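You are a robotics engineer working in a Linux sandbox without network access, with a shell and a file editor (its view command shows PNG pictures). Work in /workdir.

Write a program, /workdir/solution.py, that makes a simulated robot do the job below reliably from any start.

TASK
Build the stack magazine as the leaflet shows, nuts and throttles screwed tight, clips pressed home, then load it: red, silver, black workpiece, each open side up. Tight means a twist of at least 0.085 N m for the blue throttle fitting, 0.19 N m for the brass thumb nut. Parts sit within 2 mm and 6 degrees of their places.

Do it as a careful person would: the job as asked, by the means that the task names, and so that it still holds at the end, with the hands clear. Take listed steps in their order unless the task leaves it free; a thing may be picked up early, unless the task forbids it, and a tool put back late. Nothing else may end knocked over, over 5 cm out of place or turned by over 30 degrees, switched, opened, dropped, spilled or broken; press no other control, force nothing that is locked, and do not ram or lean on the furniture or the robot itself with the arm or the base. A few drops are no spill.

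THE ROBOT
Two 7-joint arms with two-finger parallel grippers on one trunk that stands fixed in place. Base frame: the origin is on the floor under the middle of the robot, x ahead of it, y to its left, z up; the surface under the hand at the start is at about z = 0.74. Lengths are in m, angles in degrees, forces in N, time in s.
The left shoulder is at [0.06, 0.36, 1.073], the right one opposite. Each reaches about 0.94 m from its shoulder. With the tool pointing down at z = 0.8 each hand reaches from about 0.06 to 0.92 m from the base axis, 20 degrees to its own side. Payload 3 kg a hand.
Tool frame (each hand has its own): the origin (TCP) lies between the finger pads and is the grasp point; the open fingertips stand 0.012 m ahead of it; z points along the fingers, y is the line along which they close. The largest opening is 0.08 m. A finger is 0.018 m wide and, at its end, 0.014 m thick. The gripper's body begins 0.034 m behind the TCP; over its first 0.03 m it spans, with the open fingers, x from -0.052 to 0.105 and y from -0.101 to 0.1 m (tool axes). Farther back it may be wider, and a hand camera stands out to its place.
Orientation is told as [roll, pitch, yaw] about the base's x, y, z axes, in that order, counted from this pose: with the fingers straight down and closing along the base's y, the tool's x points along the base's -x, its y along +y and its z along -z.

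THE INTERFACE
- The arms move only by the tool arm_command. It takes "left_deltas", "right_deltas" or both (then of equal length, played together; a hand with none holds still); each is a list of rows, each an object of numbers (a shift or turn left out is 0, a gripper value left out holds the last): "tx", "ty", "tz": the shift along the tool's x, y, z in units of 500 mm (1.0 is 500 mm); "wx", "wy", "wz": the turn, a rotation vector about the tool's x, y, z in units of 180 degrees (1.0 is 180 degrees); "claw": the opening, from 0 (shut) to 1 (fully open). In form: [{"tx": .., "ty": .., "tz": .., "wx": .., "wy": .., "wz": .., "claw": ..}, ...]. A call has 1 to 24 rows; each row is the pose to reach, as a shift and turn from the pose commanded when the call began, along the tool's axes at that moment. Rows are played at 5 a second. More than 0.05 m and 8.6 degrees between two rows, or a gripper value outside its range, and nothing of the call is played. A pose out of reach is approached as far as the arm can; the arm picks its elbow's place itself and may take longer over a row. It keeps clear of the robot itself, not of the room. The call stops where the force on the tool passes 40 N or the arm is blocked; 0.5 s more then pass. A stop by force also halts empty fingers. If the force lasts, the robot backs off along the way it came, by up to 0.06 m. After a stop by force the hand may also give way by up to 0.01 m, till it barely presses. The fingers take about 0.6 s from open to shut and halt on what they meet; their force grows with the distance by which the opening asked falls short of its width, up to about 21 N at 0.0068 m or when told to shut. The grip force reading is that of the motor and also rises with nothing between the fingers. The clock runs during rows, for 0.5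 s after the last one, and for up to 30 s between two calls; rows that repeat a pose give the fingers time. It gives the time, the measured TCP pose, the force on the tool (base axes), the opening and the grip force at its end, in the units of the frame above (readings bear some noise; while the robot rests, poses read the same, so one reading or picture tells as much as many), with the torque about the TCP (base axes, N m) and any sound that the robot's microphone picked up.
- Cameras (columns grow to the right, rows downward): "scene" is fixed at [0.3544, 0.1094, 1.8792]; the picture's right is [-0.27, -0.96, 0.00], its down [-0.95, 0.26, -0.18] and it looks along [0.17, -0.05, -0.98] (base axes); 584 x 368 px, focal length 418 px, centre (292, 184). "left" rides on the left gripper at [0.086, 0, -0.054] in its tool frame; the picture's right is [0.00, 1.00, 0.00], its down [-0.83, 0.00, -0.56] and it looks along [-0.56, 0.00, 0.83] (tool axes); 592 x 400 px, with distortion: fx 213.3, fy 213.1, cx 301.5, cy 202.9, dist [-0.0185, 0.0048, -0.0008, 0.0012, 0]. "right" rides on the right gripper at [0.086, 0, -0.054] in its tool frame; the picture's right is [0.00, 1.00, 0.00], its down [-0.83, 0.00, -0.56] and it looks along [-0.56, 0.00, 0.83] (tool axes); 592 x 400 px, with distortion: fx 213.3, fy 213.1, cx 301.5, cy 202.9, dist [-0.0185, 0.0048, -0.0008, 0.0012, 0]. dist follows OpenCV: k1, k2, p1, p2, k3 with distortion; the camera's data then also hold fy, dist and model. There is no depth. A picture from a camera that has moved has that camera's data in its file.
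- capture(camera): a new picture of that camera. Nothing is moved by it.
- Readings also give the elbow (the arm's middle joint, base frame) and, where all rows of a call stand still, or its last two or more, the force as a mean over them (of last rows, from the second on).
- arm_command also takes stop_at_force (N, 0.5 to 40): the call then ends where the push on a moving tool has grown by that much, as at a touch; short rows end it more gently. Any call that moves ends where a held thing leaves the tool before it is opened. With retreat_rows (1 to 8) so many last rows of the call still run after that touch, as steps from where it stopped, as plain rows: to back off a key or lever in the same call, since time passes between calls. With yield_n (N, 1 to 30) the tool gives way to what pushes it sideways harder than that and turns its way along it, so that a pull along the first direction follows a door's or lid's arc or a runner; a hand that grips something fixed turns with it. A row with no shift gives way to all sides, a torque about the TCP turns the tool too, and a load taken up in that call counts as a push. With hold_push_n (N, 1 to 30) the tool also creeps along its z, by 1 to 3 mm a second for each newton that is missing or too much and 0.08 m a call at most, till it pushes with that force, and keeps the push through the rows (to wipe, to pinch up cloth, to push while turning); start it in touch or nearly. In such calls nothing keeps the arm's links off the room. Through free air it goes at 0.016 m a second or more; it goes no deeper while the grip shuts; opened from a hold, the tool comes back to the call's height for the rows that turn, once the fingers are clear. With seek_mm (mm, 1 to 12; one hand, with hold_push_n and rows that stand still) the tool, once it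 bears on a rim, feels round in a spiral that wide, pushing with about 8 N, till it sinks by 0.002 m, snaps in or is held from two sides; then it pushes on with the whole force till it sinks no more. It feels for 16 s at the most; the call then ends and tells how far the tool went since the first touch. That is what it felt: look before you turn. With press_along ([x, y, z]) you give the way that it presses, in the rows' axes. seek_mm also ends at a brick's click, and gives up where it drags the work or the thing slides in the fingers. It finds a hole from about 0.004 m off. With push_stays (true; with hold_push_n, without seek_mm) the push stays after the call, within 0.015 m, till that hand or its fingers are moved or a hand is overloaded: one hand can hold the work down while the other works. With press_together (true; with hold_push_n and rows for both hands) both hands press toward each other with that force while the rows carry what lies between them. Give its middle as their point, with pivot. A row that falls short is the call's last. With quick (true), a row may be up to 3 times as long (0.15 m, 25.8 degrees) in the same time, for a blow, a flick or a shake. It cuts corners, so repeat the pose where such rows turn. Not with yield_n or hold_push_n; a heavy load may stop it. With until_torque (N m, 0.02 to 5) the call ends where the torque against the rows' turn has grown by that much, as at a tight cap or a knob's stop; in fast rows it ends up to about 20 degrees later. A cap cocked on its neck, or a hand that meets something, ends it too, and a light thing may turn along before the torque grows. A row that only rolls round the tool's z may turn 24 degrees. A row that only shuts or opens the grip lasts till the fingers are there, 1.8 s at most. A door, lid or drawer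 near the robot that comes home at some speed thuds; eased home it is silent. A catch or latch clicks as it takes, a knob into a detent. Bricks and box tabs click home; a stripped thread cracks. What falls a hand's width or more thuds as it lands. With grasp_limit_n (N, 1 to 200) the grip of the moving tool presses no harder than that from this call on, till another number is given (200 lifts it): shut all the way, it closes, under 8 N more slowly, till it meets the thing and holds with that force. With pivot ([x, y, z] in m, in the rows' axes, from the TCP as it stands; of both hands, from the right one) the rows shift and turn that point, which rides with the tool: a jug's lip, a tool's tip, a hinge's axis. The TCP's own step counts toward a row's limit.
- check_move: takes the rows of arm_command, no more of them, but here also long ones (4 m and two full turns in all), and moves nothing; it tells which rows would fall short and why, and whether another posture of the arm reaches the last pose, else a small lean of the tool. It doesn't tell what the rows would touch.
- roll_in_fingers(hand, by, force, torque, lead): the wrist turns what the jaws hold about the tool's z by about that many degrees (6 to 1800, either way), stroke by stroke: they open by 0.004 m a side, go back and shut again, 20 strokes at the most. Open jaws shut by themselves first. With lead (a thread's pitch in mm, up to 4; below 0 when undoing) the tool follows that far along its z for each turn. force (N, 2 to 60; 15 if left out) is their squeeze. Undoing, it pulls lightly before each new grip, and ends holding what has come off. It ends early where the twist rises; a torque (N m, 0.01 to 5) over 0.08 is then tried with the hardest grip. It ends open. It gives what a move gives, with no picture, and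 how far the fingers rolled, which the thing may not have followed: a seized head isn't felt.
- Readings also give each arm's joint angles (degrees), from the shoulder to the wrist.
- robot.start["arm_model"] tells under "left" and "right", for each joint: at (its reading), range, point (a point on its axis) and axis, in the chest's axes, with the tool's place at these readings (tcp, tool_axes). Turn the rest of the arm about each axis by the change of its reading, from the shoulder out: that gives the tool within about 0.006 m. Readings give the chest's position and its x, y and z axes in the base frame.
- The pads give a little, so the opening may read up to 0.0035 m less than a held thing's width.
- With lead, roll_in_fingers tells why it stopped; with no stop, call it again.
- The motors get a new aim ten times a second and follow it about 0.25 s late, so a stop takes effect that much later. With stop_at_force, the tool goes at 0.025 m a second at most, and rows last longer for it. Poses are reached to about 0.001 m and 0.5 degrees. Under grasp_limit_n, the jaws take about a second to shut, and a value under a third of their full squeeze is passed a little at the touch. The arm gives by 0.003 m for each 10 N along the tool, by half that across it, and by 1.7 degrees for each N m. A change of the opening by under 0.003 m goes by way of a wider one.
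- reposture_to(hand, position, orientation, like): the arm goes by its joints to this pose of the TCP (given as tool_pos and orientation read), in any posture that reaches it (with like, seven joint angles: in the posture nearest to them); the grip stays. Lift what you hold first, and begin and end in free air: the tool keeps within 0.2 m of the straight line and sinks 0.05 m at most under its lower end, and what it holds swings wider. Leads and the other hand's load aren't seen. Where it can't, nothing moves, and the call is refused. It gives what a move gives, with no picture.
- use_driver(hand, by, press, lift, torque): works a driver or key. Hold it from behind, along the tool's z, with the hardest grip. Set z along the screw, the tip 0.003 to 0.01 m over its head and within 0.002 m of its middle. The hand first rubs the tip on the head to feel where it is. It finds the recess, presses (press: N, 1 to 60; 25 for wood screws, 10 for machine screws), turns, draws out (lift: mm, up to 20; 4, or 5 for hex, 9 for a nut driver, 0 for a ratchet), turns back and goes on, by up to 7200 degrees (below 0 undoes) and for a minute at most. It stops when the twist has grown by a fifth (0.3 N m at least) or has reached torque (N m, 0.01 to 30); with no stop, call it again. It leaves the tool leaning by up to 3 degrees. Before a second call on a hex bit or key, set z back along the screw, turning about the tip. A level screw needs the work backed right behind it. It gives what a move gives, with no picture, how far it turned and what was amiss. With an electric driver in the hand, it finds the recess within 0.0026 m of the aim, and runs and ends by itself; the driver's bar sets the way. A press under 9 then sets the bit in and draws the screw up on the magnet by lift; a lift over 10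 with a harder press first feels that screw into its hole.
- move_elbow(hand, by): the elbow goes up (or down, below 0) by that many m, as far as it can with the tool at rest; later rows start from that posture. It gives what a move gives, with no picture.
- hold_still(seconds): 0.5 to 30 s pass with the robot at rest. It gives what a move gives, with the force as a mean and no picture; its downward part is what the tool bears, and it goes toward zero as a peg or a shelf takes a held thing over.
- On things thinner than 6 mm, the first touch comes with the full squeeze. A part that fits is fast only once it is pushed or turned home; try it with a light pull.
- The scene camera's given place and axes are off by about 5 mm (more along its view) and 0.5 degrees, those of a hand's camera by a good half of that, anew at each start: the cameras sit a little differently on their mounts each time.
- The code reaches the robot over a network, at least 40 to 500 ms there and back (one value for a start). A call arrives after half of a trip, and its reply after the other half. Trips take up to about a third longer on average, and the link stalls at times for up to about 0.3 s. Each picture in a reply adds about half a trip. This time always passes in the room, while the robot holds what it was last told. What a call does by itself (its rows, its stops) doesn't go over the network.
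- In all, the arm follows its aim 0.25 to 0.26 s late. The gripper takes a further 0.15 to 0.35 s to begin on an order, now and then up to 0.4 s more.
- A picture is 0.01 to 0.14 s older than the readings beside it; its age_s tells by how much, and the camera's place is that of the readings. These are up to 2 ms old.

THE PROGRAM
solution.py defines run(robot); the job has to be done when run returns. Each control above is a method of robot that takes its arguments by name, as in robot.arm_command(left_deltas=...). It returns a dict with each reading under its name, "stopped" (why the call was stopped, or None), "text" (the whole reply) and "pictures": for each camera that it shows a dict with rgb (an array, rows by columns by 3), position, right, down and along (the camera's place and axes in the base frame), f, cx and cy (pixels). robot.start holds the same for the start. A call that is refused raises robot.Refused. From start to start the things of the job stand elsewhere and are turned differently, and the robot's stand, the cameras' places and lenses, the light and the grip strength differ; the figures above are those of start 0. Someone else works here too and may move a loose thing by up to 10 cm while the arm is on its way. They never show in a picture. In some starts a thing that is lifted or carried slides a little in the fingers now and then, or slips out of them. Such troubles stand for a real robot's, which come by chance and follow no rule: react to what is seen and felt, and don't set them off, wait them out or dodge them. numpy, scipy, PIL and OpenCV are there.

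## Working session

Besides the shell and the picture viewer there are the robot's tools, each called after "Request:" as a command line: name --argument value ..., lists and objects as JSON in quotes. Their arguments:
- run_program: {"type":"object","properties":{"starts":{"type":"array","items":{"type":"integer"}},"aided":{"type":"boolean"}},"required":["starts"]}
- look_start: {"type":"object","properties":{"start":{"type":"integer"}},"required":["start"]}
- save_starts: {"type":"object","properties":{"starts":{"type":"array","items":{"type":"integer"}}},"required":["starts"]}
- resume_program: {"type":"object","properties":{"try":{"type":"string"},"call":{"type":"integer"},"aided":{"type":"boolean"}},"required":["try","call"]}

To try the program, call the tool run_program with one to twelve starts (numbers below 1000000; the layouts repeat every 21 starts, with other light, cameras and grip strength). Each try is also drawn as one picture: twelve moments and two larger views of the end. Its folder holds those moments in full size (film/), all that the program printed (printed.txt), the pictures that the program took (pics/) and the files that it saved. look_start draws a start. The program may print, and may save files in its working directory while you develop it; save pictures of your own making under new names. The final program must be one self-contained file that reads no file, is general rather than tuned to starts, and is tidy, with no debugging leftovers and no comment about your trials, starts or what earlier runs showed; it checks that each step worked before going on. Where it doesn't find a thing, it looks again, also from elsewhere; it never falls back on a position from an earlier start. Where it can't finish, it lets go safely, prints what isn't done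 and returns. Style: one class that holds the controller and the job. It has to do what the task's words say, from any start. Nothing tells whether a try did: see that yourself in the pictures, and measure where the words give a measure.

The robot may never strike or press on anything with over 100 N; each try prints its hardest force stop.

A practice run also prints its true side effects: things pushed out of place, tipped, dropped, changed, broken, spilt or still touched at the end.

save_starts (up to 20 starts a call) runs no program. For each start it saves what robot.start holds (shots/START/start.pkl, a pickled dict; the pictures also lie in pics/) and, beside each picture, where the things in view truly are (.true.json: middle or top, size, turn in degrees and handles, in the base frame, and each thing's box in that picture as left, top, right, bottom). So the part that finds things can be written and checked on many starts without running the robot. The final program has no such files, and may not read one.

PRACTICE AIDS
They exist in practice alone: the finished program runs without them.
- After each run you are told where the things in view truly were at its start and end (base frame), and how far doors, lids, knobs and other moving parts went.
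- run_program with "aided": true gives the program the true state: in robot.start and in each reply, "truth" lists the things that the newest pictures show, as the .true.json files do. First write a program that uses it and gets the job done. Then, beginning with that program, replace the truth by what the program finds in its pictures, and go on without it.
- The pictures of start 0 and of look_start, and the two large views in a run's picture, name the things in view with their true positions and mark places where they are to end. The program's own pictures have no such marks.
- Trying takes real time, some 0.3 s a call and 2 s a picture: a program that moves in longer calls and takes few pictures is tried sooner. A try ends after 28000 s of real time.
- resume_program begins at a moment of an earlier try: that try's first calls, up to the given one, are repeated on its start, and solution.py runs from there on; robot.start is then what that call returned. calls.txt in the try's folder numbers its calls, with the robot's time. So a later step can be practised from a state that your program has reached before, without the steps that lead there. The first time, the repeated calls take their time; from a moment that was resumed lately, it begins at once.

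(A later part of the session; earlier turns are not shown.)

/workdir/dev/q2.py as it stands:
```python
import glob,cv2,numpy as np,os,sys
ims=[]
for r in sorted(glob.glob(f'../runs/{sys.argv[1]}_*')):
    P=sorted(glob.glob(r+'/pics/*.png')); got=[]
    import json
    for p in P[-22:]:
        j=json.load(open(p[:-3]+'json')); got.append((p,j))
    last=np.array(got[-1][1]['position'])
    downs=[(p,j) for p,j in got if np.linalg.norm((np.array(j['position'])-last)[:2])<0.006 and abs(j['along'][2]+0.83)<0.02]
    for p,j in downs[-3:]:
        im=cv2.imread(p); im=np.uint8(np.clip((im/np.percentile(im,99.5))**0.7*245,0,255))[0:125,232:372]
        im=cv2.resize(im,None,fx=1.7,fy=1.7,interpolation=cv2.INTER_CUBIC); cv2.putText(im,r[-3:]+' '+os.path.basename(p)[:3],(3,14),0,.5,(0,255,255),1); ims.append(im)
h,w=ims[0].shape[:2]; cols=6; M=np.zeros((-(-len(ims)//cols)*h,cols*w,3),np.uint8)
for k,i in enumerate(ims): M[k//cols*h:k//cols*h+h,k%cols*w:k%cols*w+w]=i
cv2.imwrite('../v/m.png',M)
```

View /workdir/v/m.png

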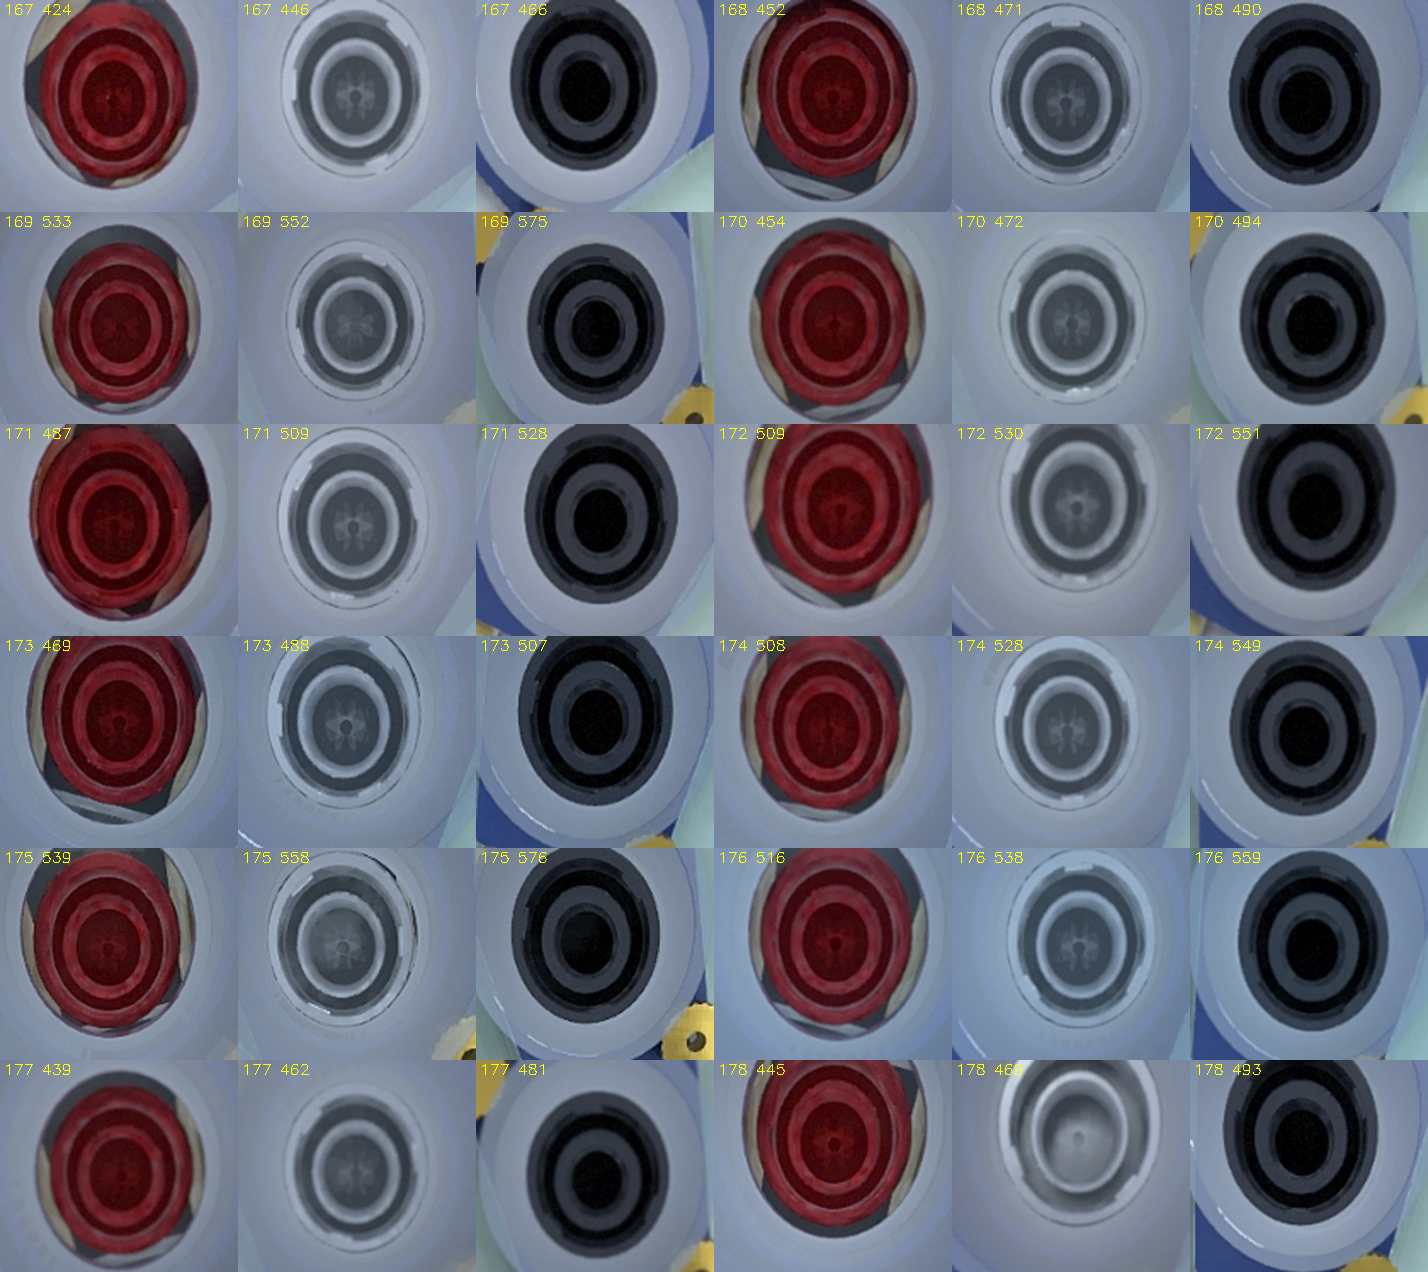

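```bash
cd /workdir; cmp solution.py dev/old/clean_ctx13a.py
```

```text
(no output)
```

Request:
run_program --starts '[179,180,181,182,183,184,185,186,187,188,189,190]'

```text
start 179: the program ran to its end; ended at 1827 s after 677 calls; force stops 0; side effects: none; picture: runs/044_start179/film.png
truly, at the start (base frame, m): feeder base plate middle [0.541, 0.146, 0.771], turned -93.0 degrees; gold guide rail middle [0.582, 0.496, 0.753], turned -97.0 degrees; gold guide rail middle [0.724, 0.51, 0.753], turned 58.0 degrees; white pusher middle [0.496, 0.548, 0.751], turned -4.0 degrees; orange link pin middle [0.394, -0.184, 0.756], turned -34.0 degrees; red end stop middle [0.469, 0.399, 0.756], turned -165.0 degrees; blue tube bridge middle [0.569, -0.128, 0.75], turned -178.0 degrees; clear magazine tube middle [0.45, -0.099, 0.775], turned 171.0 degrees; red workpiece middle [0.626, -0.222, 0.752], turned -89.0 degrees; silver workpiece middle [0.359, -0.077, 0.752], turned -34.0 degrees; black workpiece middle [0.407, 0.006, 0.752], turned 96.0 degrees; push cylinder middle [0.359, 0.423, 0.751], turned 151.0 degrees; blue throttle fitting middle [0.301, -0.016, 0.757], turned -65.0 degrees; black reed switch middle [0.342, 0.112, 0.772], turned -89.0 degrees; black reed switch middle [0.343, 0.066, 0.772], turned -89.0 degrees; green light sensor middle [0.403, 0.265, 0.752], turned 52.0 degrees
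truly, at the end (base frame, m): feeder base plate middle [0.537, 0.145, 0.771], turned -94.0 degrees; gold guide rail middle [0.502, 0.067, 0.767], turned -94.0 degrees; gold guide rail middle [0.561, 0.063, 0.767], turned 86.0 degrees; white pusher middle [0.537, 0.135, 0.765], turned -94.0 degrees; orange link pin middle [0.539, 0.173, 0.774], turned -21.0 degrees; red end stop middle [0.526, -0.02, 0.77], turned -93.0 degrees; blue tube bridge middle [0.531, 0.065, 0.791], turned 86.0 degrees; clear magazine tube middle [0.531, 0.066, 0.824], turned -177.0 degrees; red workpiece middle [0.532, 0.068, 0.766], turned -60.0 degrees; silver workpiece middle [0.426, 0.001, 0.752], turned -46.0 degrees; black workpiece middle [0.355, 0.004, 0.752], turned 82.0 degrees; push cylinder middle [0.544, 0.237, 0.771], turned -94.0 degrees; blue throttle fitting middle [0.548, 0.298, 0.793], turned -12.0 degrees; blue throttle fitting middle [0.542, 0.211, 0.793], turned -164.0 degrees; black reed switch middle [0.543, 0.234, 0.779], turned -94.0 degrees; black reed switch middle [0.546, 0.274, 0.779], turned -93.0 degrees
truly, parts that move: left hand button slides from 0 (shut) to 4 (open) mm: -0 at the start, -0 to -0 on the way, -0 at the end
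Not done: no hand can get at the silver workpiece; left undone: silver workpiece, black workpiece.

start 180: the program ran to its end; ended at 1438 s after 484 calls; force stops 0; side effects: none; picture: runs/044_start180/film.png
truly, at the start (base frame, m): feeder base plate middle [0.747, 0.085, 0.771], turned -91.0 degrees; gold guide rail middle [0.755, 0.382, 0.753], turned -91.0 degrees; gold guide rail middle [0.889, 0.39, 0.753], turned 180.0 degrees; white pusher middle [0.71, 0.365, 0.751], turned -90.0 degrees; orange link pin middle [0.519, 0.026, 0.756], turned 109.0 degrees; red end stop middle [0.532, 0.286, 0.756], turned 26.0 degrees; blue tube bridge middle [0.81, -0.206, 0.75], turned -96.0 degrees; clear magazine tube middle [0.562, -0.069, 0.775], turned -74.0 degrees; red workpiece middle [0.846, 0.164, 0.752], turned -24.0 degrees; silver workpiece middle [0.814, -0.318, 0.752], turned 116.0 degrees; black workpiece middle [0.587, -0.195, 0.752], turned 79.0 degrees; push cylinder middle [0.601, 0.366, 0.751], turned -90.0 degrees; blue throttle fitting middle [0.653, -0.036, 0.757], turned 2.0 degrees; blue throttle fitting middle [0.66, 0.225, 0.757], turned -74.0 degrees; black reed switch middle [0.603, 0.079, 0.772], turned -87.0 degrees; black reed switch middle [0.606, 0.033, 0.772], turned -87.0 degrees
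truly, at the end (base frame, m): feeder base plate middle [0.743, 0.083, 0.771], turned -92.0 degrees; gold guide rail middle [0.769, 0.001, 0.767], turned -92.0 degrees; gold guide rail middle [0.71, 0.004, 0.767], turned 88.0 degrees; white pusher middle [0.742, 0.073, 0.765], turned -92.0 degrees; red end stop middle [0.737, -0.082, 0.77], turned 87.0 degrees; blue tube bridge middle [0.74, 0.003, 0.791], turned -92.0 degrees; clear magazine tube middle [0.74, 0.002, 0.824], turned -61.0 degrees; red workpiece middle [0.74, 0.003, 0.766], turned -11.0 degrees; silver workpiece middle [0.739, 0.002, 0.791], turned 142.0 degrees; black workpiece middle [0.74, 0.003, 0.816], turned 92.0 degrees; push cylinder middle [0.746, 0.175, 0.771], turned -92.0 degrees; blue throttle fitting middle [0.745, 0.149, 0.793], turned -36.0 degrees; blue throttle fitting middle [0.748, 0.237, 0.793], turned -91.0 degrees; black reed switch middle [0.746, 0.173, 0.779], turned -93.0 degrees; black reed switch middle [0.747, 0.213, 0.779], turned -92.0 degrees; green light sensor middle [0.737, -0.081, 0.79], turned -92.0 degrees
The magazine is built and loaded.

start 181: the program ran to its end; ended at 2104 s after 664 calls; force stops 0; side effects: none; picture: runs/044_start181/film.png
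truly, at the start (base frame, m): feeder base plate middle [0.723, 0.045, 0.771], turned -85.0 degrees; gold guide rail middle [0.687, 0.362, 0.753], turned 178.0 degrees; gold guide rail middle [0.885, 0.379, 0.753], turned 16.0 degrees; white pusher middle [0.49, 0.383, 0.751], turned 50.0 degrees; orange link pin middle [0.479, 0.206, 0.756], turned 74.0 degrees; red end stop middle [0.524, 0.276, 0.756], turned 38.0 degrees; blue tube bridge middle [0.76, -0.243, 0.75], turned 41.0 degrees; clear magazine tube middle [0.464, -0.302, 0.775], turned 81.0 degrees; red workpiece middle [0.575, -0.172, 0.752], turned 1.0 degrees; silver workpiece middle [0.534, -0.301, 0.752], turned 9.0 degrees; black workpiece middle [0.478, -0.051, 0.752], turned 55.0 degrees; push cylinder middle [0.716, 0.314, 0.751], turned 174.0 degrees; blue throttle fitting middle [0.604, 0.163, 0.757], turned 134.0 degrees; blue throttle fitting middle [0.468, 0.083, 0.757], turned -156.0 degrees; black reed switch middle [0.545, -0.017, 0.772], turned -90.0 degrees; black reed switch middle [0.545, -0.063, 0.772], turned -90.0 degrees
truly, at the end (base frame, m): feeder base plate middle [0.72, 0.046, 0.771], turned -85.0 degrees; gold guide rail middle [0.756, -0.031, 0.767], turned -85.0 degrees; gold guide rail middle [0.698, -0.036, 0.767], turned 95.0 degrees; white pusher middle [0.722, 0.036, 0.765], turned -85.0 degrees; orange link pin middle [0.718, 0.074, 0.774], turned 49.0 degrees; red end stop middle [0.734, -0.119, 0.77], turned -85.0 degrees; blue tube bridge middle [0.727, -0.034, 0.791], turned 95.0 degrees; clear magazine tube middle [0.727, -0.034, 0.824], turned 86.0 degrees; red workpiece middle [0.727, -0.037, 0.766], turned 8.0 degrees; silver workpiece middle [0.726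, -0.035, 0.791], turned 29.0 degrees; black workpiece middle [0.726, -0.035, 0.816], turned 90.0 degrees; push cylinder middle [0.713, 0.138, 0.771], turned -85.0 degrees; blue throttle fitting middle [0.715, 0.112, 0.793], turned 77.0 degrees; blue throttle fitting middle [0.708, 0.199, 0.793], turned -136.0 degrees; black reed switch middle [0.713, 0.136, 0.779], turned -85.0 degrees; black reed switch middle [0.71, 0.176, 0.779], turned -85.0 degrees
The magazine is built and loaded.

start 182: the program ran to its end; ended at 1499 s after 430 calls; force stops 0; side effects: none; picture: runs/044_start182/film.png
truly, at the start (base frame, m): feeder base plate middle [0.713, -0.02, 0.771], turned -97.0 degrees; gold guide rail middle [0.715, 0.286, 0.753], turned -85.0 degrees; gold guide rail middle [0.909, 0.271, 0.753], turned 130.0 degrees; white pusher middle [0.644, 0.314, 0.751], turned -63.0 degrees; orange link pin middle [0.498, 0.284, 0.756], turned 12.0 degrees; red end stop middle [0.642, 0.211, 0.756], turned -69.0 degrees; blue tube bridge middle [0.766, -0.295, 0.75], turned -100.0 degrees; clear magazine tube middle [0.833, -0.402, 0.775], turned 130.0 degrees; red workpiece middle [0.509, -0.266, 0.752], turned -32.0 degrees; silver workpiece middle [0.589, -0.304, 0.752], turned 62.0 degrees; black workpiece middle [0.578, -0.217, 0.752], turned 31.0 degrees; push cylinder middle [0.559, 0.209, 0.751], turned -80.0 degrees; blue throttle fitting middle [0.602, -0.149, 0.757], turned 65.0 degrees; blue throttle fitting middle [0.487, 0.35, 0.757], turned -95.0 degrees; black reed switch middle [0.534, -0.059, 0.772], turned -86.0 degrees; black reed switch middle [0.537, -0.105, 0.772], turned -86.0 degrees
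truly, at the end (base frame, m): feeder base plate middle [0.712, -0.021, 0.771], turned -97.0 degrees; gold guide rail middle [0.673, -0.097, 0.767], turned -97.0 degrees; gold guide rail middle [0.732, -0.103, 0.767], turned 83.0 degrees; white pusher middle [0.71, -0.031, 0.765], turned -97.0 degrees; orange link pin middle [0.714, 0.008, 0.774], turned -25.0 degrees; red end stop middle [0.694, -0.185, 0.77], turned -96.0 degrees; blue tube bridge middle [0.702, -0.1, 0.791], turned -97.0 degrees; clear magazine tube middle [0.703, -0.1, 0.824], turned 153.0 degrees; red workpiece middle [0.702, -0.101, 0.766], turned -24.0 degrees; silver workpiece middle [0.702, -0.101, 0.791], turned 84.0 degrees; black workpiece middle [0.702, -0.101, 0.816], turned 39.0 degrees; push cylinder middle [0.723, 0.071, 0.771], turned -97.0 degrees; blue throttle fitting middle [0.719, 0.045, 0.793], turned 58.0 degrees; blue throttle fitting middle [0.73, 0.132, 0.793], turned -125.0 degrees; black reed switch middle [0.727, 0.108, 0.779], turned -97.0 degrees; black reed switch middle [0.722, 0.069, 0.779], turned -96.0 degrees
The magazine is built and loaded.

start 183: the program ran to its end; ended at 1570 s after 497 calls; force stops 0; side effects: none; picture: runs/044_start183/film.png
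truly, at the start (base frame, m): feeder base plate middle [0.746, -0.021, 0.771], turned -91.0 degrees; gold guide rail middle [0.718, 0.275, 0.753], turned -102.0 degrees; gold guide rail middle [0.856, 0.313, 0.753], turned 92.0 degrees; white pusher middle [0.501, 0.231, 0.751], turned 125.0 degrees; orange link pin middle [0.626, -0.155, 0.756], turned -123.0 degrees; red end stop middle [0.792, 0.279, 0.756], turned 84.0 degrees; blue tube bridge middle [0.856, -0.306, 0.75], turned -9.0 degrees; clear magazine tube middle [0.554, -0.267, 0.775], turned 18.0 degrees; red workpiece middle [0.471, -0.123, 0.752], turned 45.0 degrees; silver workpiece middle [0.635, 0.05, 0.752], turned -98.0 degrees; black workpiece middle [0.519, -0.395, 0.752], turned 84.0 degrees; push cylinder middle [0.606, 0.257, 0.751], turned 110.0 degrees; blue throttle fitting middle [0.471, 0.051, 0.757], turned 170.0 degrees; blue throttle fitting middle [0.634, -0.008, 0.757], turned -108.0 degrees; black reed switch middle [0.545, -0.067, 0.772], turned -90.0 degrees; black reed switch middle [0.545, -0.113, 0.772], turned -90.0 degrees
truly, at the end (base frame, m): feeder base plate middle [0.728, -0.025, 0.771], turned -95.0 degrees; gold guide rail middle [0.692, -0.102, 0.767], turned 86.0 degrees; gold guide rail middle [0.751, -0.106, 0.767], turned -95.0 degrees; white pusher middle [0.727, -0.034, 0.765], turned -95.0 degrees; orange link pin middle [0.731, 0.004, 0.774], turned -98.0 degrees; red end stop middle [0.715, -0.189, 0.77], turned 86.0 degrees; blue tube bridge middle [0.722, -0.105, 0.791], turned 85.0 degrees; clear magazine tube middle [0.722, -0.105, 0.824], turned 29.0 degrees; red workpiece middle [0.723, -0.107, 0.766], turned 71.0 degrees; silver workpiece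 middle [0.722, -0.106, 0.791], turned -177.0 degrees; black workpiece middle [0.723, -0.106, 0.816], turned 64.0 degrees; push cylinder middle [0.736, 0.068, 0.771], turned -95.0 degrees; blue throttle fitting middle [0.741, 0.129, 0.793], turned -176.0 degrees; blue throttle fitting middle [0.734, 0.041, 0.793], turned -154.0 degrees; black reed switch middle [0.735, 0.065, 0.779], turned -94.0 degrees; black reed switch middle [0.739, 0.105, 0.779], turned 85.0 degrees
The magazine is built and loaded.

start 184: the program ran to its end; ended at 1408 s after 462 calls; force stops 0; side effects: none; picture: runs/044_start184/film.png
truly, at the start (base frame, m): feeder base plate middle [0.74, -0.049, 0.771], turned -91.0 degrees; gold guide rail middle [0.752, 0.228, 0.753], turned -106.0 degrees; gold guide rail middle [0.91, 0.235, 0.753], turned 174.0 degrees; white pusher middle [0.584, 0.118, 0.751], turned -61.0 degrees; orange link pin middle [0.861, 0.112, 0.756], turned -31.0 degrees; red end stop middle [0.649, -0.069, 0.756], turned -18.0 degrees; blue tube bridge middle [0.788, -0.352, 0.75], turned -84.0 degrees; clear magazine tube middle [0.667, -0.296, 0.775], turned -17.0 degrees; red workpiece middle [0.885, -0.483, 0.752], turned 142.0 degrees; silver workpiece middle [0.528, -0.263, 0.752], turned -12.0 degrees; black workpiece middle [0.603, -0.399, 0.752], turned -90.0 degrees; push cylinder middle [0.589, 0.248, 0.751], turned -38.0 degrees; blue throttle fitting middle [0.524, 0.002, 0.757], turned -58.0 degrees; blue throttle fitting middle [0.644, 0.017, 0.757], turned 166.0 degrees; black reed switch middle [0.58, -0.125, 0.772], turned -91.0 degrees; black reed switch middle [0.579, -0.171, 0.772], turned -91.0 degrees
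truly, at the end (base frame, m): feeder base plate middle [0.738, -0.05, 0.771], turned -92.0 degrees; gold guide rail middle [0.706, -0.129, 0.767], turned -92.0 degrees; gold guide rail middle [0.766, -0.13, 0.767], turned 89.0 degrees; white pusher middle [0.738, -0.059, 0.765], turned -91.0 degrees; orange link pin middle [0.738, -0.022, 0.774], turned -76.0 degrees; red end stop middle [0.734, -0.214, 0.77], turned -91.0 degrees; blue tube bridge middle [0.736, -0.13, 0.791], turned -92.0 degrees; clear magazine tube middle [0.737, -0.13, 0.824], turned -4.0 degrees; red workpiece middle [0.736, -0.131, 0.766], turned -160.0 degrees; silver workpiece middle [0.736, -0.13, 0.791], turned -14.0 degrees; black workpiece middle [0.736, -0.131, 0.816], turned -77.0 degrees; push cylinder middle [0.741, 0.043, 0.771], turned -92.0 degrees; blue throttle fitting middle [0.743, 0.104, 0.793], turned -102.0 degrees; blue throttle fitting middle [0.74, 0.016, 0.793], turned 98.0 degrees; black reed switch middle [0.741, 0.04, 0.779], turned -92.0 degrees; black reed switch middle [0.742, 0.08, 0.779], turned -91.0 degrees
The magazine is built and loaded.

start 185: the program ran to its end; ended at 1656 s after 571 calls; force stops 0; side effects: none; picture: runs/044_start185/film.png
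truly, at the start (base frame, m): feeder base plate middle [0.75, -0.025, 0.771], turned -90.0 degrees; gold guide rail middle [0.696, 0.352, 0.753], turned 9.0 degrees; gold guide rail middle [0.855, 0.278, 0.753], turned -88.0 degrees; white pusher middle [0.762, 0.245, 0.751], turned -66.0 degrees; orange link pin middle [0.527, -0.144, 0.756], turned 144.0 degrees; red end stop middle [0.531, -0.022, 0.756], turned -35.0 degrees; blue tube bridge middle [0.848, -0.383, 0.75], turned 22.0 degrees; clear magazine tube middle [0.729, -0.289, 0.775], turned 168.0 degrees; red workpiece middle [0.56, -0.362, 0.752], turned -129.0 degrees; silver workpiece middle [0.557, -0.207, 0.752], turned -1.0 degrees; black workpiece middle [0.634, -0.365, 0.752], turned -129.0 degrees; push cylinder middle [0.663, 0.178, 0.751], turned -90.0 degrees; blue throttle fitting middle [0.867, 0.149, 0.757], turned 175.0 degrees; blue throttle fitting middle [0.65, -0.085, 0.757], turned -106.0 degrees; black reed switch middle [0.595, -0.067, 0.772], turned -90.0 degrees; black reed switch middle [0.595, -0.113, 0.772], turned -90.0 degrees
truly, at the end (base frame, m): feeder base plate middle [0.749, -0.025, 0.771], turned -90.0 degrees; gold guide rail middle [0.719, -0.106, 0.767], turned -90.0 degrees; gold guide rail middle [0.778, -0.105, 0.767], turned 90.0 degrees; white pusher middle [0.748, -0.035, 0.765], turned -91.0 degrees; orange link pin middle [0.749, 0.003, 0.774], turned 174.0 degrees; red end stop middle [0.749, -0.19, 0.77], turned -90.0 degrees; blue tube bridge middle [0.748, -0.106, 0.791], turned 90.0 degrees; clear magazine tube middle [0.748, -0.106, 0.824], turned -176.0 degrees; red workpiece middle [0.747, -0.105, 0.766], turned -115.0 degrees; silver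 workpiece middle [0.747, -0.105, 0.791], turned -1.0 degrees; black workpiece middle [0.748, -0.107, 0.816], turned -114.0 degrees; push cylinder middle [0.749, 0.067, 0.771], turned -90.0 degrees; blue throttle fitting middle [0.749, 0.041, 0.793], turned 116.0 degrees; blue throttle fitting middle [0.748, 0.129, 0.793], turned -145.0 degrees; black reed switch middle [0.749, 0.105, 0.779], turned -91.0 degrees; black reed switch middle [0.749, 0.065, 0.779], turned -90.0 degrees
The magazine is built and loaded.

start 186: the program ran to its end; ended at 1434 s after 472 calls; force stops 1, the hardest at 40 N; side effects: none; picture: runs/044_start186/film.png
truly, at the start (base frame, m): feeder base plate middle [0.719, -0.066, 0.771], turned -90.0 degrees; gold guide rail middle [0.928, 0.252, 0.753], turned 107.0 degrees; gold guide rail middle [0.799, 0.227, 0.753], turned -97.0 degrees; white pusher middle [0.68, 0.194, 0.751], turned -78.0 degrees; orange link pin middle [0.487, -0.382, 0.756], turned 80.0 degrees; red end stop middle [0.621, 0.301, 0.756], turned 146.0 degrees; blue tube bridge middle [0.881, -0.373, 0.75], turned -2.0 degrees; clear magazine tube middle [0.72, -0.42, 0.775], turned 70.0 degrees; red workpiece middle [0.758, -0.5, 0.752], turned 16.0 degrees; silver workpiece middle [0.573, -0.365, 0.752], turned 39.0 degrees; black workpiece middle [0.595, -0.284, 0.752], turned 109.0 degrees; push cylinder middle [0.566, 0.187, 0.751], turned -137.0 degrees; blue throttle fitting middle [0.454, 0.26, 0.757], turned 163.0 degrees; blue throttle fitting middle [0.807, 0.075, 0.757], turned 176.0 degrees; black reed switch middle [0.518, -0.157, 0.772], turned -81.0 degrees; black reed switch middle [0.526, -0.202, 0.772],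 turned -81.0 degrees
truly, at the end (base frame, m): feeder base plate middle [0.717, -0.067, 0.771], turned -90.0 degrees; gold guide rail middle [0.746, -0.147, 0.767], turned 90.0 degrees; gold guide rail middle [0.687, -0.147, 0.767], turned -90.0 degrees; white pusher middle [0.717, -0.077, 0.765], turned -90.0 degrees; orange link pin middle [0.717, -0.039, 0.774], turned 126.0 degrees; red end stop middle [0.717, -0.232, 0.77], turned 90.0 degrees; blue tube bridge middle [0.717, -0.146, 0.791], turned 90.0 degrees; clear magazine tube middle [0.717, -0.147, 0.824], turned 84.0 degrees; red workpiece middle [0.717, -0.149, 0.766], turned 45.0 degrees; silver workpiece middle [0.717, -0.148, 0.791], turned 55.0 degrees; black workpiece middle [0.717, -0.147, 0.816], turned 110.0 degrees; push cylinder middle [0.717, 0.026, 0.771], turned -90.0 degrees; blue throttle fitting middle [0.717, 0.087, 0.793], turned 109.0 degrees; blue throttle fitting middle [0.717, -0.001, 0.793], turned 131.0 degrees; black reed switch middle [0.717, 0.063, 0.779], turned -90.0 degrees; black reed switch middle [0.717, 0.023, 0.779], turned -89.0 degrees
The magazine is built and loaded.

start 187: the program ran to its end; ended at 1526 s after 509 calls; force stops 0; side effects: none; picture: runs/044_start187/film.png
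truly, at the start (base frame, m): feeder base plate middle [0.756, -0.003, 0.771], turned -91.0 degrees; gold guide rail middle [0.942, 0.332, 0.753], turned 106.0 degrees; gold guide rail middle [0.641, 0.427, 0.753], turned -11.0 degrees; white pusher middle [0.864, 0.303, 0.751], turned -82.0 degrees; orange link pin middle [0.679, 0.111, 0.756], turned -116.0 degrees; red end stop middle [0.524, 0.108, 0.756], turned 102.0 degrees; blue tube bridge middle [0.838, -0.323, 0.75], turned 134.0 degrees; clear magazine tube middle [0.684, -0.261, 0.775], turned 143.0 degrees; red workpiece middle [0.663, -0.185, 0.752], turned -12.0 degrees; silver workpiece middle [0.605, -0.262, 0.752], turned 58.0 degrees; black workpiece middle [0.576, -0.187, 0.752], turned 110.0 degrees; push cylinder middle [0.643, 0.313, 0.751], turned 131.0 degrees; blue throttle fitting middle [0.652, 0.028, 0.757], turned 166.0 degrees; blue throttle fitting middle [0.533, 0.308, 0.757], turned -94.0 degrees; black reed switch middle [0.595, -0.017, 0.772], turned -90.0 degrees; black reed switch middle [0.595, -0.063, 0.772], turned -90.0 degrees
truly, at the end (base frame, m): feeder base plate middle [0.755, -0.004, 0.771], turned -91.0 degrees; gold guide rail middle [0.783, -0.084, 0.767], turned 89.0 degrees; gold guide rail middle [0.724, -0.083, 0.767], turned -91.0 degrees; white pusher middle [0.755, -0.014, 0.765], turned -91.0 degrees; orange link pin middle [0.754, 0.024, 0.774], turned -177.0 degrees; red end stop middle [0.753, -0.168, 0.77], turned 89.0 degrees; blue tube bridge middle [0.753, -0.083, 0.791], turned 89.0 degrees; clear magazine tube middle [0.753, -0.084, 0.824], turned 143.0 degrees; red workpiece middle [0.754, -0.084, 0.766], turned -5.0 degrees; silver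 workpiece middle [0.752, -0.085, 0.791], turned 58.0 degrees; black workpiece middle [0.753, -0.084, 0.816], turned 110.0 degrees; push cylinder middle [0.755, 0.089, 0.771], turned -91.0 degrees; blue throttle fitting middle [0.755, 0.062, 0.793], turned 124.0 degrees; blue throttle fitting middle [0.756, 0.15, 0.793], turned -109.0 degrees; black reed switch middle [0.755, 0.086, 0.779], turned -91.0 degrees; black reed switch middle [0.756, 0.126, 0.779], turned -91.0 degrees
The magazine is built and loaded.

start 188: the program ran to its end; ended at 1373 s after 428 calls; force stops 0; side effects: none; picture: runs/044_start188/film.png
truly, at the start (base frame, m): feeder base plate middle [0.76, 0.074, 0.771], turned -98.0 degrees; gold guide rail middle [0.831, 0.325, 0.753], turned 15.0 degrees; gold guide rail middle [0.804, 0.423, 0.753], turned -166.0 degrees; white pusher middle [0.673, 0.301, 0.751], turned 8.0 degrees; orange link pin middle [0.582, 0.203, 0.756], turned 85.0 degrees; red end stop middle [0.505, 0.369, 0.756], turned 178.0 degrees; blue tube bridge middle [0.903, -0.303, 0.75], turned 102.0 degrees; clear magazine tube middle [0.759, -0.176, 0.775], turned -68.0 degrees; red workpiece middle [0.596, -0.186, 0.752], turned 56.0 degrees; silver workpiece middle [0.535, -0.119, 0.752], turned -96.0 degrees; black workpiece middle [0.671, -0.302, 0.752], turned 41.0 degrees; push cylinder middle [0.564, 0.367, 0.751], turned -72.0 degrees; blue throttle fitting middle [0.558, 0.252, 0.757], turned -15.0 degrees; blue throttle fitting middle [0.654, 0.17, 0.757], turned 63.0 degrees; black reed switch middle [0.582, 0.03, 0.772], turned -85.0 degrees; black reed switch middle [0.586, -0.015, 0.772], turned -85.0 degrees
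truly, at the end (base frame, m): feeder base plate middle [0.757, 0.074, 0.771], turned -99.0 degrees; gold guide rail middle [0.716, -0.001, 0.767], turned -99.0 degrees; gold guide rail middle [0.775, -0.01, 0.767], turned 81.0 degrees; white pusher middle [0.756, 0.063, 0.765], turned -98.0 degrees; orange link pin middle [0.761, 0.1, 0.774], turned 92.0 degrees; red end stop middle [0.733, -0.089, 0.77], turned 81.0 degrees; blue tube bridge middle [0.745, -0.006, 0.791], turned 81.0 degrees; clear magazine tube middle [0.745, -0.006, 0.824], turned -61.0 degrees; red workpiece middle [0.745, -0.007, 0.766], turned 61.0 degrees; silver workpiece middle [0.745, -0.005, 0.791], turned -105.0 degrees; black workpiece middle [0.745, -0.006, 0.816], turned 77.0 degrees; push cylinder middle [0.771, 0.165, 0.771], turned -98.0 degrees; blue throttle fitting middle [0.767, 0.139, 0.793], turned 54.0 degrees; black reed switch middle [0.771, 0.163, 0.779], turned -98.0 degrees; green light sensor middle [0.733, -0.088, 0.79], turned -98.0 degrees; brass thumb nut middle [0.722, 0.036, 0.799], turned 40.0 degrees
The magazine is built and loaded.

start 189: the program ran to its end; ended at 1462 s after 448 calls; force stops 0; side effects: none; picture: runs/044_start189/film.png
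truly, at the start (base frame, m): feeder base plate middle [0.7, 0.075, 0.771], turned -90.0 degrees; gold guide rail middle [0.74, 0.362, 0.753], turned -90.0 degrees; gold guide rail middle [0.886, 0.417, 0.753], turned 89.0 degrees; white pusher middle [0.678, 0.366, 0.751], turned -77.0 degrees; orange link pin middle [0.505, 0.301, 0.756], turned -92.0 degrees; red end stop middle [0.839, 0.37, 0.756], turned -179.0 degrees; blue tube bridge middle [0.843, -0.229, 0.75], turned 39.0 degrees; clear magazine tube middle [0.595, -0.113, 0.775], turned 138.0 degrees; red workpiece middle [0.526, -0.235, 0.752], turned 150.0 degrees; silver workpiece middle [0.713, -0.173, 0.752], turned 11.0 degrees; black workpiece middle [0.603, -0.253, 0.752], turned -51.0 degrees; push cylinder middle [0.555, 0.32, 0.751], turned -97.0 degrees; blue throttle fitting middle [0.789, -0.08, 0.757], turned 171.0 degrees; blue throttle fitting middle [0.623, 0.08, 0.757], turned 8.0 degrees; black reed switch middle [0.543, 0.022, 0.772], turned -91.0 degrees; black reed switch middle [0.542, -0.024, 0.772], turned -91.0 degrees
truly, at the end (base frame, m): feeder base plate middle [0.698, 0.075, 0.771], turned -90.0 degrees; gold guide rail middle [0.668, -0.005, 0.767], turned -90.0 degrees; gold guide rail middle [0.727, -0.005, 0.767], turned 90.0 degrees; white pusher middle [0.698, 0.065, 0.765], turned -90.0 degrees; orange link pin middle [0.698, 0.103, 0.774], turned -92.0 degrees; red end stop middle [0.698, -0.09, 0.77], turned -90.0 degrees; blue tube bridge middle [0.698, -0.006, 0.791], turned 90.0 degrees; clear magazine tube middle [0.698, -0.006, 0.824], turned 153.0 degrees; red workpiece middle [0.697, -0.006, 0.766], turned 179.0 degrees; silver workpiece middle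 [0.698, -0.006, 0.791], turned 25.0 degrees; push cylinder middle [0.698, 0.167, 0.771], turned -90.0 degrees; green light sensor middle [0.698, -0.089, 0.79], turned -90.0 degrees; brass thumb nut middle [0.728, -0.043, 0.799], turned -74.0 degrees; brass thumb nut middle [0.669, 0.033, 0.799], turned -39.0 degrees; left hand button middle [0.714, -0.562, 0.816], slid to -0.0 (shut 0.0, open 0.004); red plug middle [0.671, -0.495, 0.746], turned -90.0 degrees
truly, parts that move: left hand button slides from 0 (shut) to 4 (open) mm: -0 at the start, -0 to -0 on the way, -0 at the end
The magazine is built and loaded.

start 190: the program ran to its end; ended at 1444 s after 478 calls; force stops 0; side effects: none; picture: runs/044_start190/film.png
truly, at the start (base frame, m): feeder base plate middle [0.67, 0.041, 0.771], turned -91.0 degrees; gold guide rail middle [0.883, 0.305, 0.753], turned -11.0 degrees; gold guide rail middle [0.439, 0.279, 0.753], turned -101.0 degrees; white pusher middle [0.649, 0.369, 0.751], turned 24.0 degrees; orange link pin middle [0.755, 0.137, 0.756], turned -103.0 degrees; red end stop middle [0.744, 0.319, 0.756], turned 130.0 degrees; blue tube bridge middle [0.72, -0.25, 0.75], turned -90.0 degrees; clear magazine tube middle [0.598, -0.197, 0.775], turned 1.0 degrees; red workpiece middle [0.721, -0.402, 0.752], turned 114.0 degrees; silver workpiece middle [0.443, -0.259, 0.752], turned 83.0 degrees; black workpiece middle [0.571, -0.133, 0.752], turned -178.0 degrees; push cylinder middle [0.561, 0.34, 0.751], turned -93.0 degrees; blue throttle fitting middle [0.588, -0.079, 0.757], turned -112.0 degrees; blue throttle fitting middle [0.43, 0.005, 0.757], turned -101.0 degrees; black reed switch middle [0.485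, 0.0, 0.772], turned -88.0 degrees; black reed switch middle [0.487, -0.046, 0.772], turned -88.0 degrees
truly, at the end (base frame, m): feeder base plate middle [0.668, 0.041, 0.771], turned -91.0 degrees; gold guide rail middle [0.696, -0.04, 0.767], turned -91.0 degrees; gold guide rail middle [0.637, -0.039, 0.767], turned -91.0 degrees; white pusher middle [0.667, 0.031, 0.765], turned -91.0 degrees; orange link pin middle [0.668, 0.069, 0.774], turned 41.0 degrees; red end stop middle [0.665, -0.125, 0.77], turned 89.0 degrees; blue tube bridge middle [0.666, -0.039, 0.791], turned -91.0 degrees; clear magazine tube middle [0.666, -0.039, 0.824], turned 14.0 degrees; red workpiece middle [0.668, -0.039, 0.766], turned 140.0 degrees; silver workpiece middle [0.667, -0.04, 0.791], turned 97.0 degrees; black workpiece middle [0.667, -0.04, 0.816], turned -149.0 degrees; push cylinder middle [0.669, 0.133, 0.771], turned -91.0 degrees; blue throttle fitting middle [0.669, 0.107, 0.793], turned -20.0 degrees; blue throttle fitting middle [0.67, 0.195, 0.793], turned -142.0 degrees; black reed switch middle [0.669, 0.131, 0.779], turned -91.0 degrees; black reed switch middle [0.67, 0.171, 0.779], turned -91.0 degrees
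The magazine is built and loaded.
```

```bash
cd /workdir; cmp solution.py dev/old/clean_ctx13a.py; sed -n '430,680p' runs/044_start179/calls.txt | awk '{printf "%s %s %s; ", $1,$2,substr($4,1,7)}' | cut -c1-6000; echo; ls runs/044_start179/pics/*.png | wc -l; ls runs/044_start179/pics/*.png | tail -110 | xargs -n1 basename | tr '\n' ' '
```

```text
430 975.8 capture; 431 977.5 arm_com; 432 978.7 arm_com; 433 980.0 arm_com; 434 981.2 arm_com; 435 999.8 arm_com; 436 1001.5 arm_com; 437 1002.9 arm_com; 438 1004.0 arm_com; 439 1004.1 capture; 440 1010.4 arm_com; 441 1011.2 arm_com; 442 1016.7 arm_com; 443 1018.5 arm_com; 444 1018.6 capture; 445 1020.6 arm_com; 446 1022.2 arm_com; 447 1023.4 arm_com; 448 1024.3 arm_com; 449 1025.5 arm_com; 450 1030.5 arm_com; 451 1030.5 capture; 452 1032.3 arm_com; 453 1033.5 arm_com; 454 1035.1 arm_com; 455 1036.3 arm_com; 456 1037.6 arm_com; 457 1039.3 arm_com; 458 1039.3 capture; 459 1041.8 arm_com; 460 1043.7 arm_com; 461 1045.4 arm_com; 462 1046.3 arm_com; 463 1090.8 roll_in; 464 1144.4 roll_in; 465 1197.9 roll_in; 466 1198.7 arm_com; 467 1225.9 roll_in; 468 1238.6 roll_in; 469 1239.4 arm_com; 470 1240.7 arm_com; 471 1241.9 arm_com; 472 1241.9 capture; 473 1245.5 arm_com; 474 1245.6 capture; 475 1247.6 arm_com; 476 1249.2 arm_com; 477 1250.4 arm_com; 478 1251.5 arm_com; 479 1252.7 arm_com; 480 1256.1 arm_com; 481 1256.2 capture; 482 1258.0 arm_com; 483 1259.4 arm_com; 484 1260.9 arm_com; 485 1262.8 arm_com; 486 1264.2 arm_com; 487 1265.8 arm_com; 488 1265.9 capture; 489 1268.6 arm_com; 490 1270.0 arm_com; 491 1271.6 arm_com; 492 1272.3 arm_com; 493 1316.7 roll_in; 494 1370.2 roll_in; 495 1371.0 arm_com; 496 1424.3 roll_in; 497 1425.0 arm_com; 498 1425.8 arm_com; 499 1448.7 roll_in; 500 1461.5 roll_in; 501 1462.3 arm_com; 502 1463.7 arm_com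; 503 1464.9 arm_com; 504 1464.9 capture; 505 1471.4 arm_com; 506 1472.5 arm_com; 507 1477.7 arm_com; 508 1477.7 capture; 509 1479.8 arm_com; 510 1481.4 arm_com; 511 1482.6 arm_com; 512 1484.2 arm_com; 513 1485.4 arm_com; 514 1489.3 arm_com; 515 1489.3 capture; 516 1491.0 arm_com; 517 1492.2 arm_com; 518 1494.2 arm_com; 519 1495.2 arm_com; 520 1496.5 arm_com; 521 1497.7 arm_com; 522 1497.8 capture; 523 1501.9 arm_com; 524 1501.9 capture; 525 1504.0 arm_com; 526 1505.6 arm_com; 527 1506.8 arm_com; 528 1508.4 arm_com; 529 1509.6 arm_com; 530 1514.4 arm_com; 531 1514.4 capture; 532 1516.0 arm_com; 533 1517.4 arm_com; 534 1519.0 arm_com; 535 1519.0 capture; 536 1520.2 arm_com; 537 1521.4 arm_com; 538 1522.8 arm_com; 539 1523.9 arm_com; 540 1526.3 arm_com; 541 1526.4 capture; 542 1530.1 arm_com; 543 1530.1 capture; 544 1532.2 arm_com; 545 1533.7 arm_com; 546 1534.9 arm_com; 547 1536.5 arm_com; 548 1537.7 arm_com; 549 1541.2 arm_com; 550 1546.6 arm_com; 551 1548.2 arm_com; 552 1552.5 arm_com; 553 1552.6 capture; 554 1555.2 arm_com; 555 1555.2 capture; 556 1557.9 arm_com; 557 1558.0 capture; 558 1568.1 arm_com; 559 1573.5 arm_com; 560 1573.5 capture; 561 1579.1 arm_com; 562 1583.8 arm_com; 563 1583.9 capture; 564 1586.3 arm_com; 565 1586.4 capture; 566 1588.8 arm_com; 567 1588.9 capture; 568 1597.3 arm_com; 569 1597.3 capture; 570 1605.6 arm_com; 571 1605.7 capture; 572 1611.6 arm_com; 573 1613.5 arm_com; 574 1613.6 capture; 575 1616.0 arm_com; 576 1616.0 capture; 577 1618.2 arm_com; 578 1618.3 capture; 579 1627.4 arm_com; 580 1632.9 arm_com; 581 1632.9 capture; 582 1636.8 arm_com; 583 1636.9 capture; 584 1639.3 arm_com; 585 1639.4 capture; 586 1641.8 arm_com; 587 1641.8 capture; 588 1650.7 arm_com; 589 1652.9 arm_com; 590 1652.9 capture; 591 1653.2 capture; 592 1655.5 arm_com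; 593 1655.6 capture; 594 1655.8 capture; 595 1657.9 arm_com; 596 1657.9 capture; 597 1658.2 capture; 598 1660.2 arm_com; 599 1660.3 capture; 600 1660.5 capture; 601 1663.0 arm_com; 602 1663.0 capture; 603 1663.2 capture; 604 1665.2 arm_com; 605 1665.3 capture; 606 1665.5 capture; 607 1679.0 arm_com; 608 1681.7 arm_com; 609 1681.8 capture; 610 1684.2 arm_com; 611 1684.2 capture; 612 1686.4 arm_com; 613 1686.5 capture; 614 1692.2 arm_com; 615 1692.2 capture; 616 1694.6 arm_com; 617 1694.7 capture; 618 1697.1 arm_com; 619 1697.1 capture; 620 1702.0 arm_com; 621 1704.3 arm_com; 622 1704.3 capture; 623 1704.6 capture; 624 1707.0 arm_com; 625 1707.0 capture; 626 1707.3 capture; 627 1709.6 arm_com; 628 1709.6 capture; 629 1709.9 capture; 630 1711.8 arm_com; 631 1711.9 capture; 632 1712.1 capture; 633 1714.6 arm_com; 634 1714.7 capture; 635 1714.9 capture; 636 1717.0 arm_com; 637 1717.1 capture; 638 1717.3 capture; 639 1731.5 arm_com; 640 1732.7 arm_com; 641 1735.0 arm_com; 642 1738.6 repostu; 643 1741.3 arm_com; 644 1741.3 capture; 645 1744.2 arm_com; 646 1744.3 capture; 647 1747.3 arm_com; 648 1747.4 capture; 649 1757.0 arm_com; 650 1757.0 capture; 651 1761.5 arm_com; 652 1761.6 capture; 653 1765.4 arm_com; 654 1765.4 capture; 655 1767.9 arm_com; 656 1767.9 capture; 657 1770.3 arm_com; 658 1770.4 capture; 659 1779.8 arm_com; 660 1779.8 capture; 661 1783.1 arm_com; 662 1783.2 capture; 663 1786.3 arm_com; 664 1786.3 capture; 665 1795.5 arm_com; 666 1801.3 arm_com; 667 1802.2 arm_com; 668 1802.3 capture; 669 1808.3 arm_com; 670 1809.3 arm_com; 671 1812.6 arm_com; 672 1812.6 capture; 673 1815.1 arm_com; 674 1815.1 capture; 675 1817.6 arm_com; 676 1817.6 capture; 677 1827.4 arm_com; 

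165
259_right.png 269_left.png 276_left.png 283_left.png 285_left.png 293_left.png 300_left.png 313_left.png 314_left.png 316_left.png 335_left.png 338_left.png 346_left.png 353_left.png 367_left.png 368_left.png 370_left.png 390_left.png 397_right.png 404_right.png 412_right.png 416_left.png 424_left.png 431_left.png 433_left.png 441_left.png 448_left.png 452_right.png 459_right.png 467_right.png 469_right.png 476_right.png 486_right.png 491_left.png 498_left.png 505_left.png 521_left.png 523_left.png 530_left.png 538_left.png 556_left.png 560_right.png 567_right.png 574_right.png 576_right.png 583_right.png 587_right.png 594_right.png 596_right.png 606_left.png 608_left.png 610_left.png 613_right.png 616_left.png 618_left.png 620_left.png 622_left.png 624_left.png 628_left.png 630_left.png 632_left.png 635_right.png 637_right.png 639_right.png 641_right.png 644_left.png 645_right.png 647_left.png 648_right.png 650_left.png 651_right.png 653_left.png 654_right.png 656_left.png 657_right.png 659_left.png 660_right.png 663_right.png 665_right.png 667_right.png 669_right.png 671_right.png 674_right.png 677_left.png 678_right.png 680_left.png 681_right.png 683_left.png 684_right.png 686_left.png 687_right.png 689_left.png 690_right.png 692_left.png 693_right.png 699_left.png 701_left.png 703_left.png 705_left.png 707_left.png 709_left.png 711_left.png 713_left.png 715_left.png 717_left.png 719_left.png 724_right.png 728_left.png 730_left.png 732_left.png 
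```

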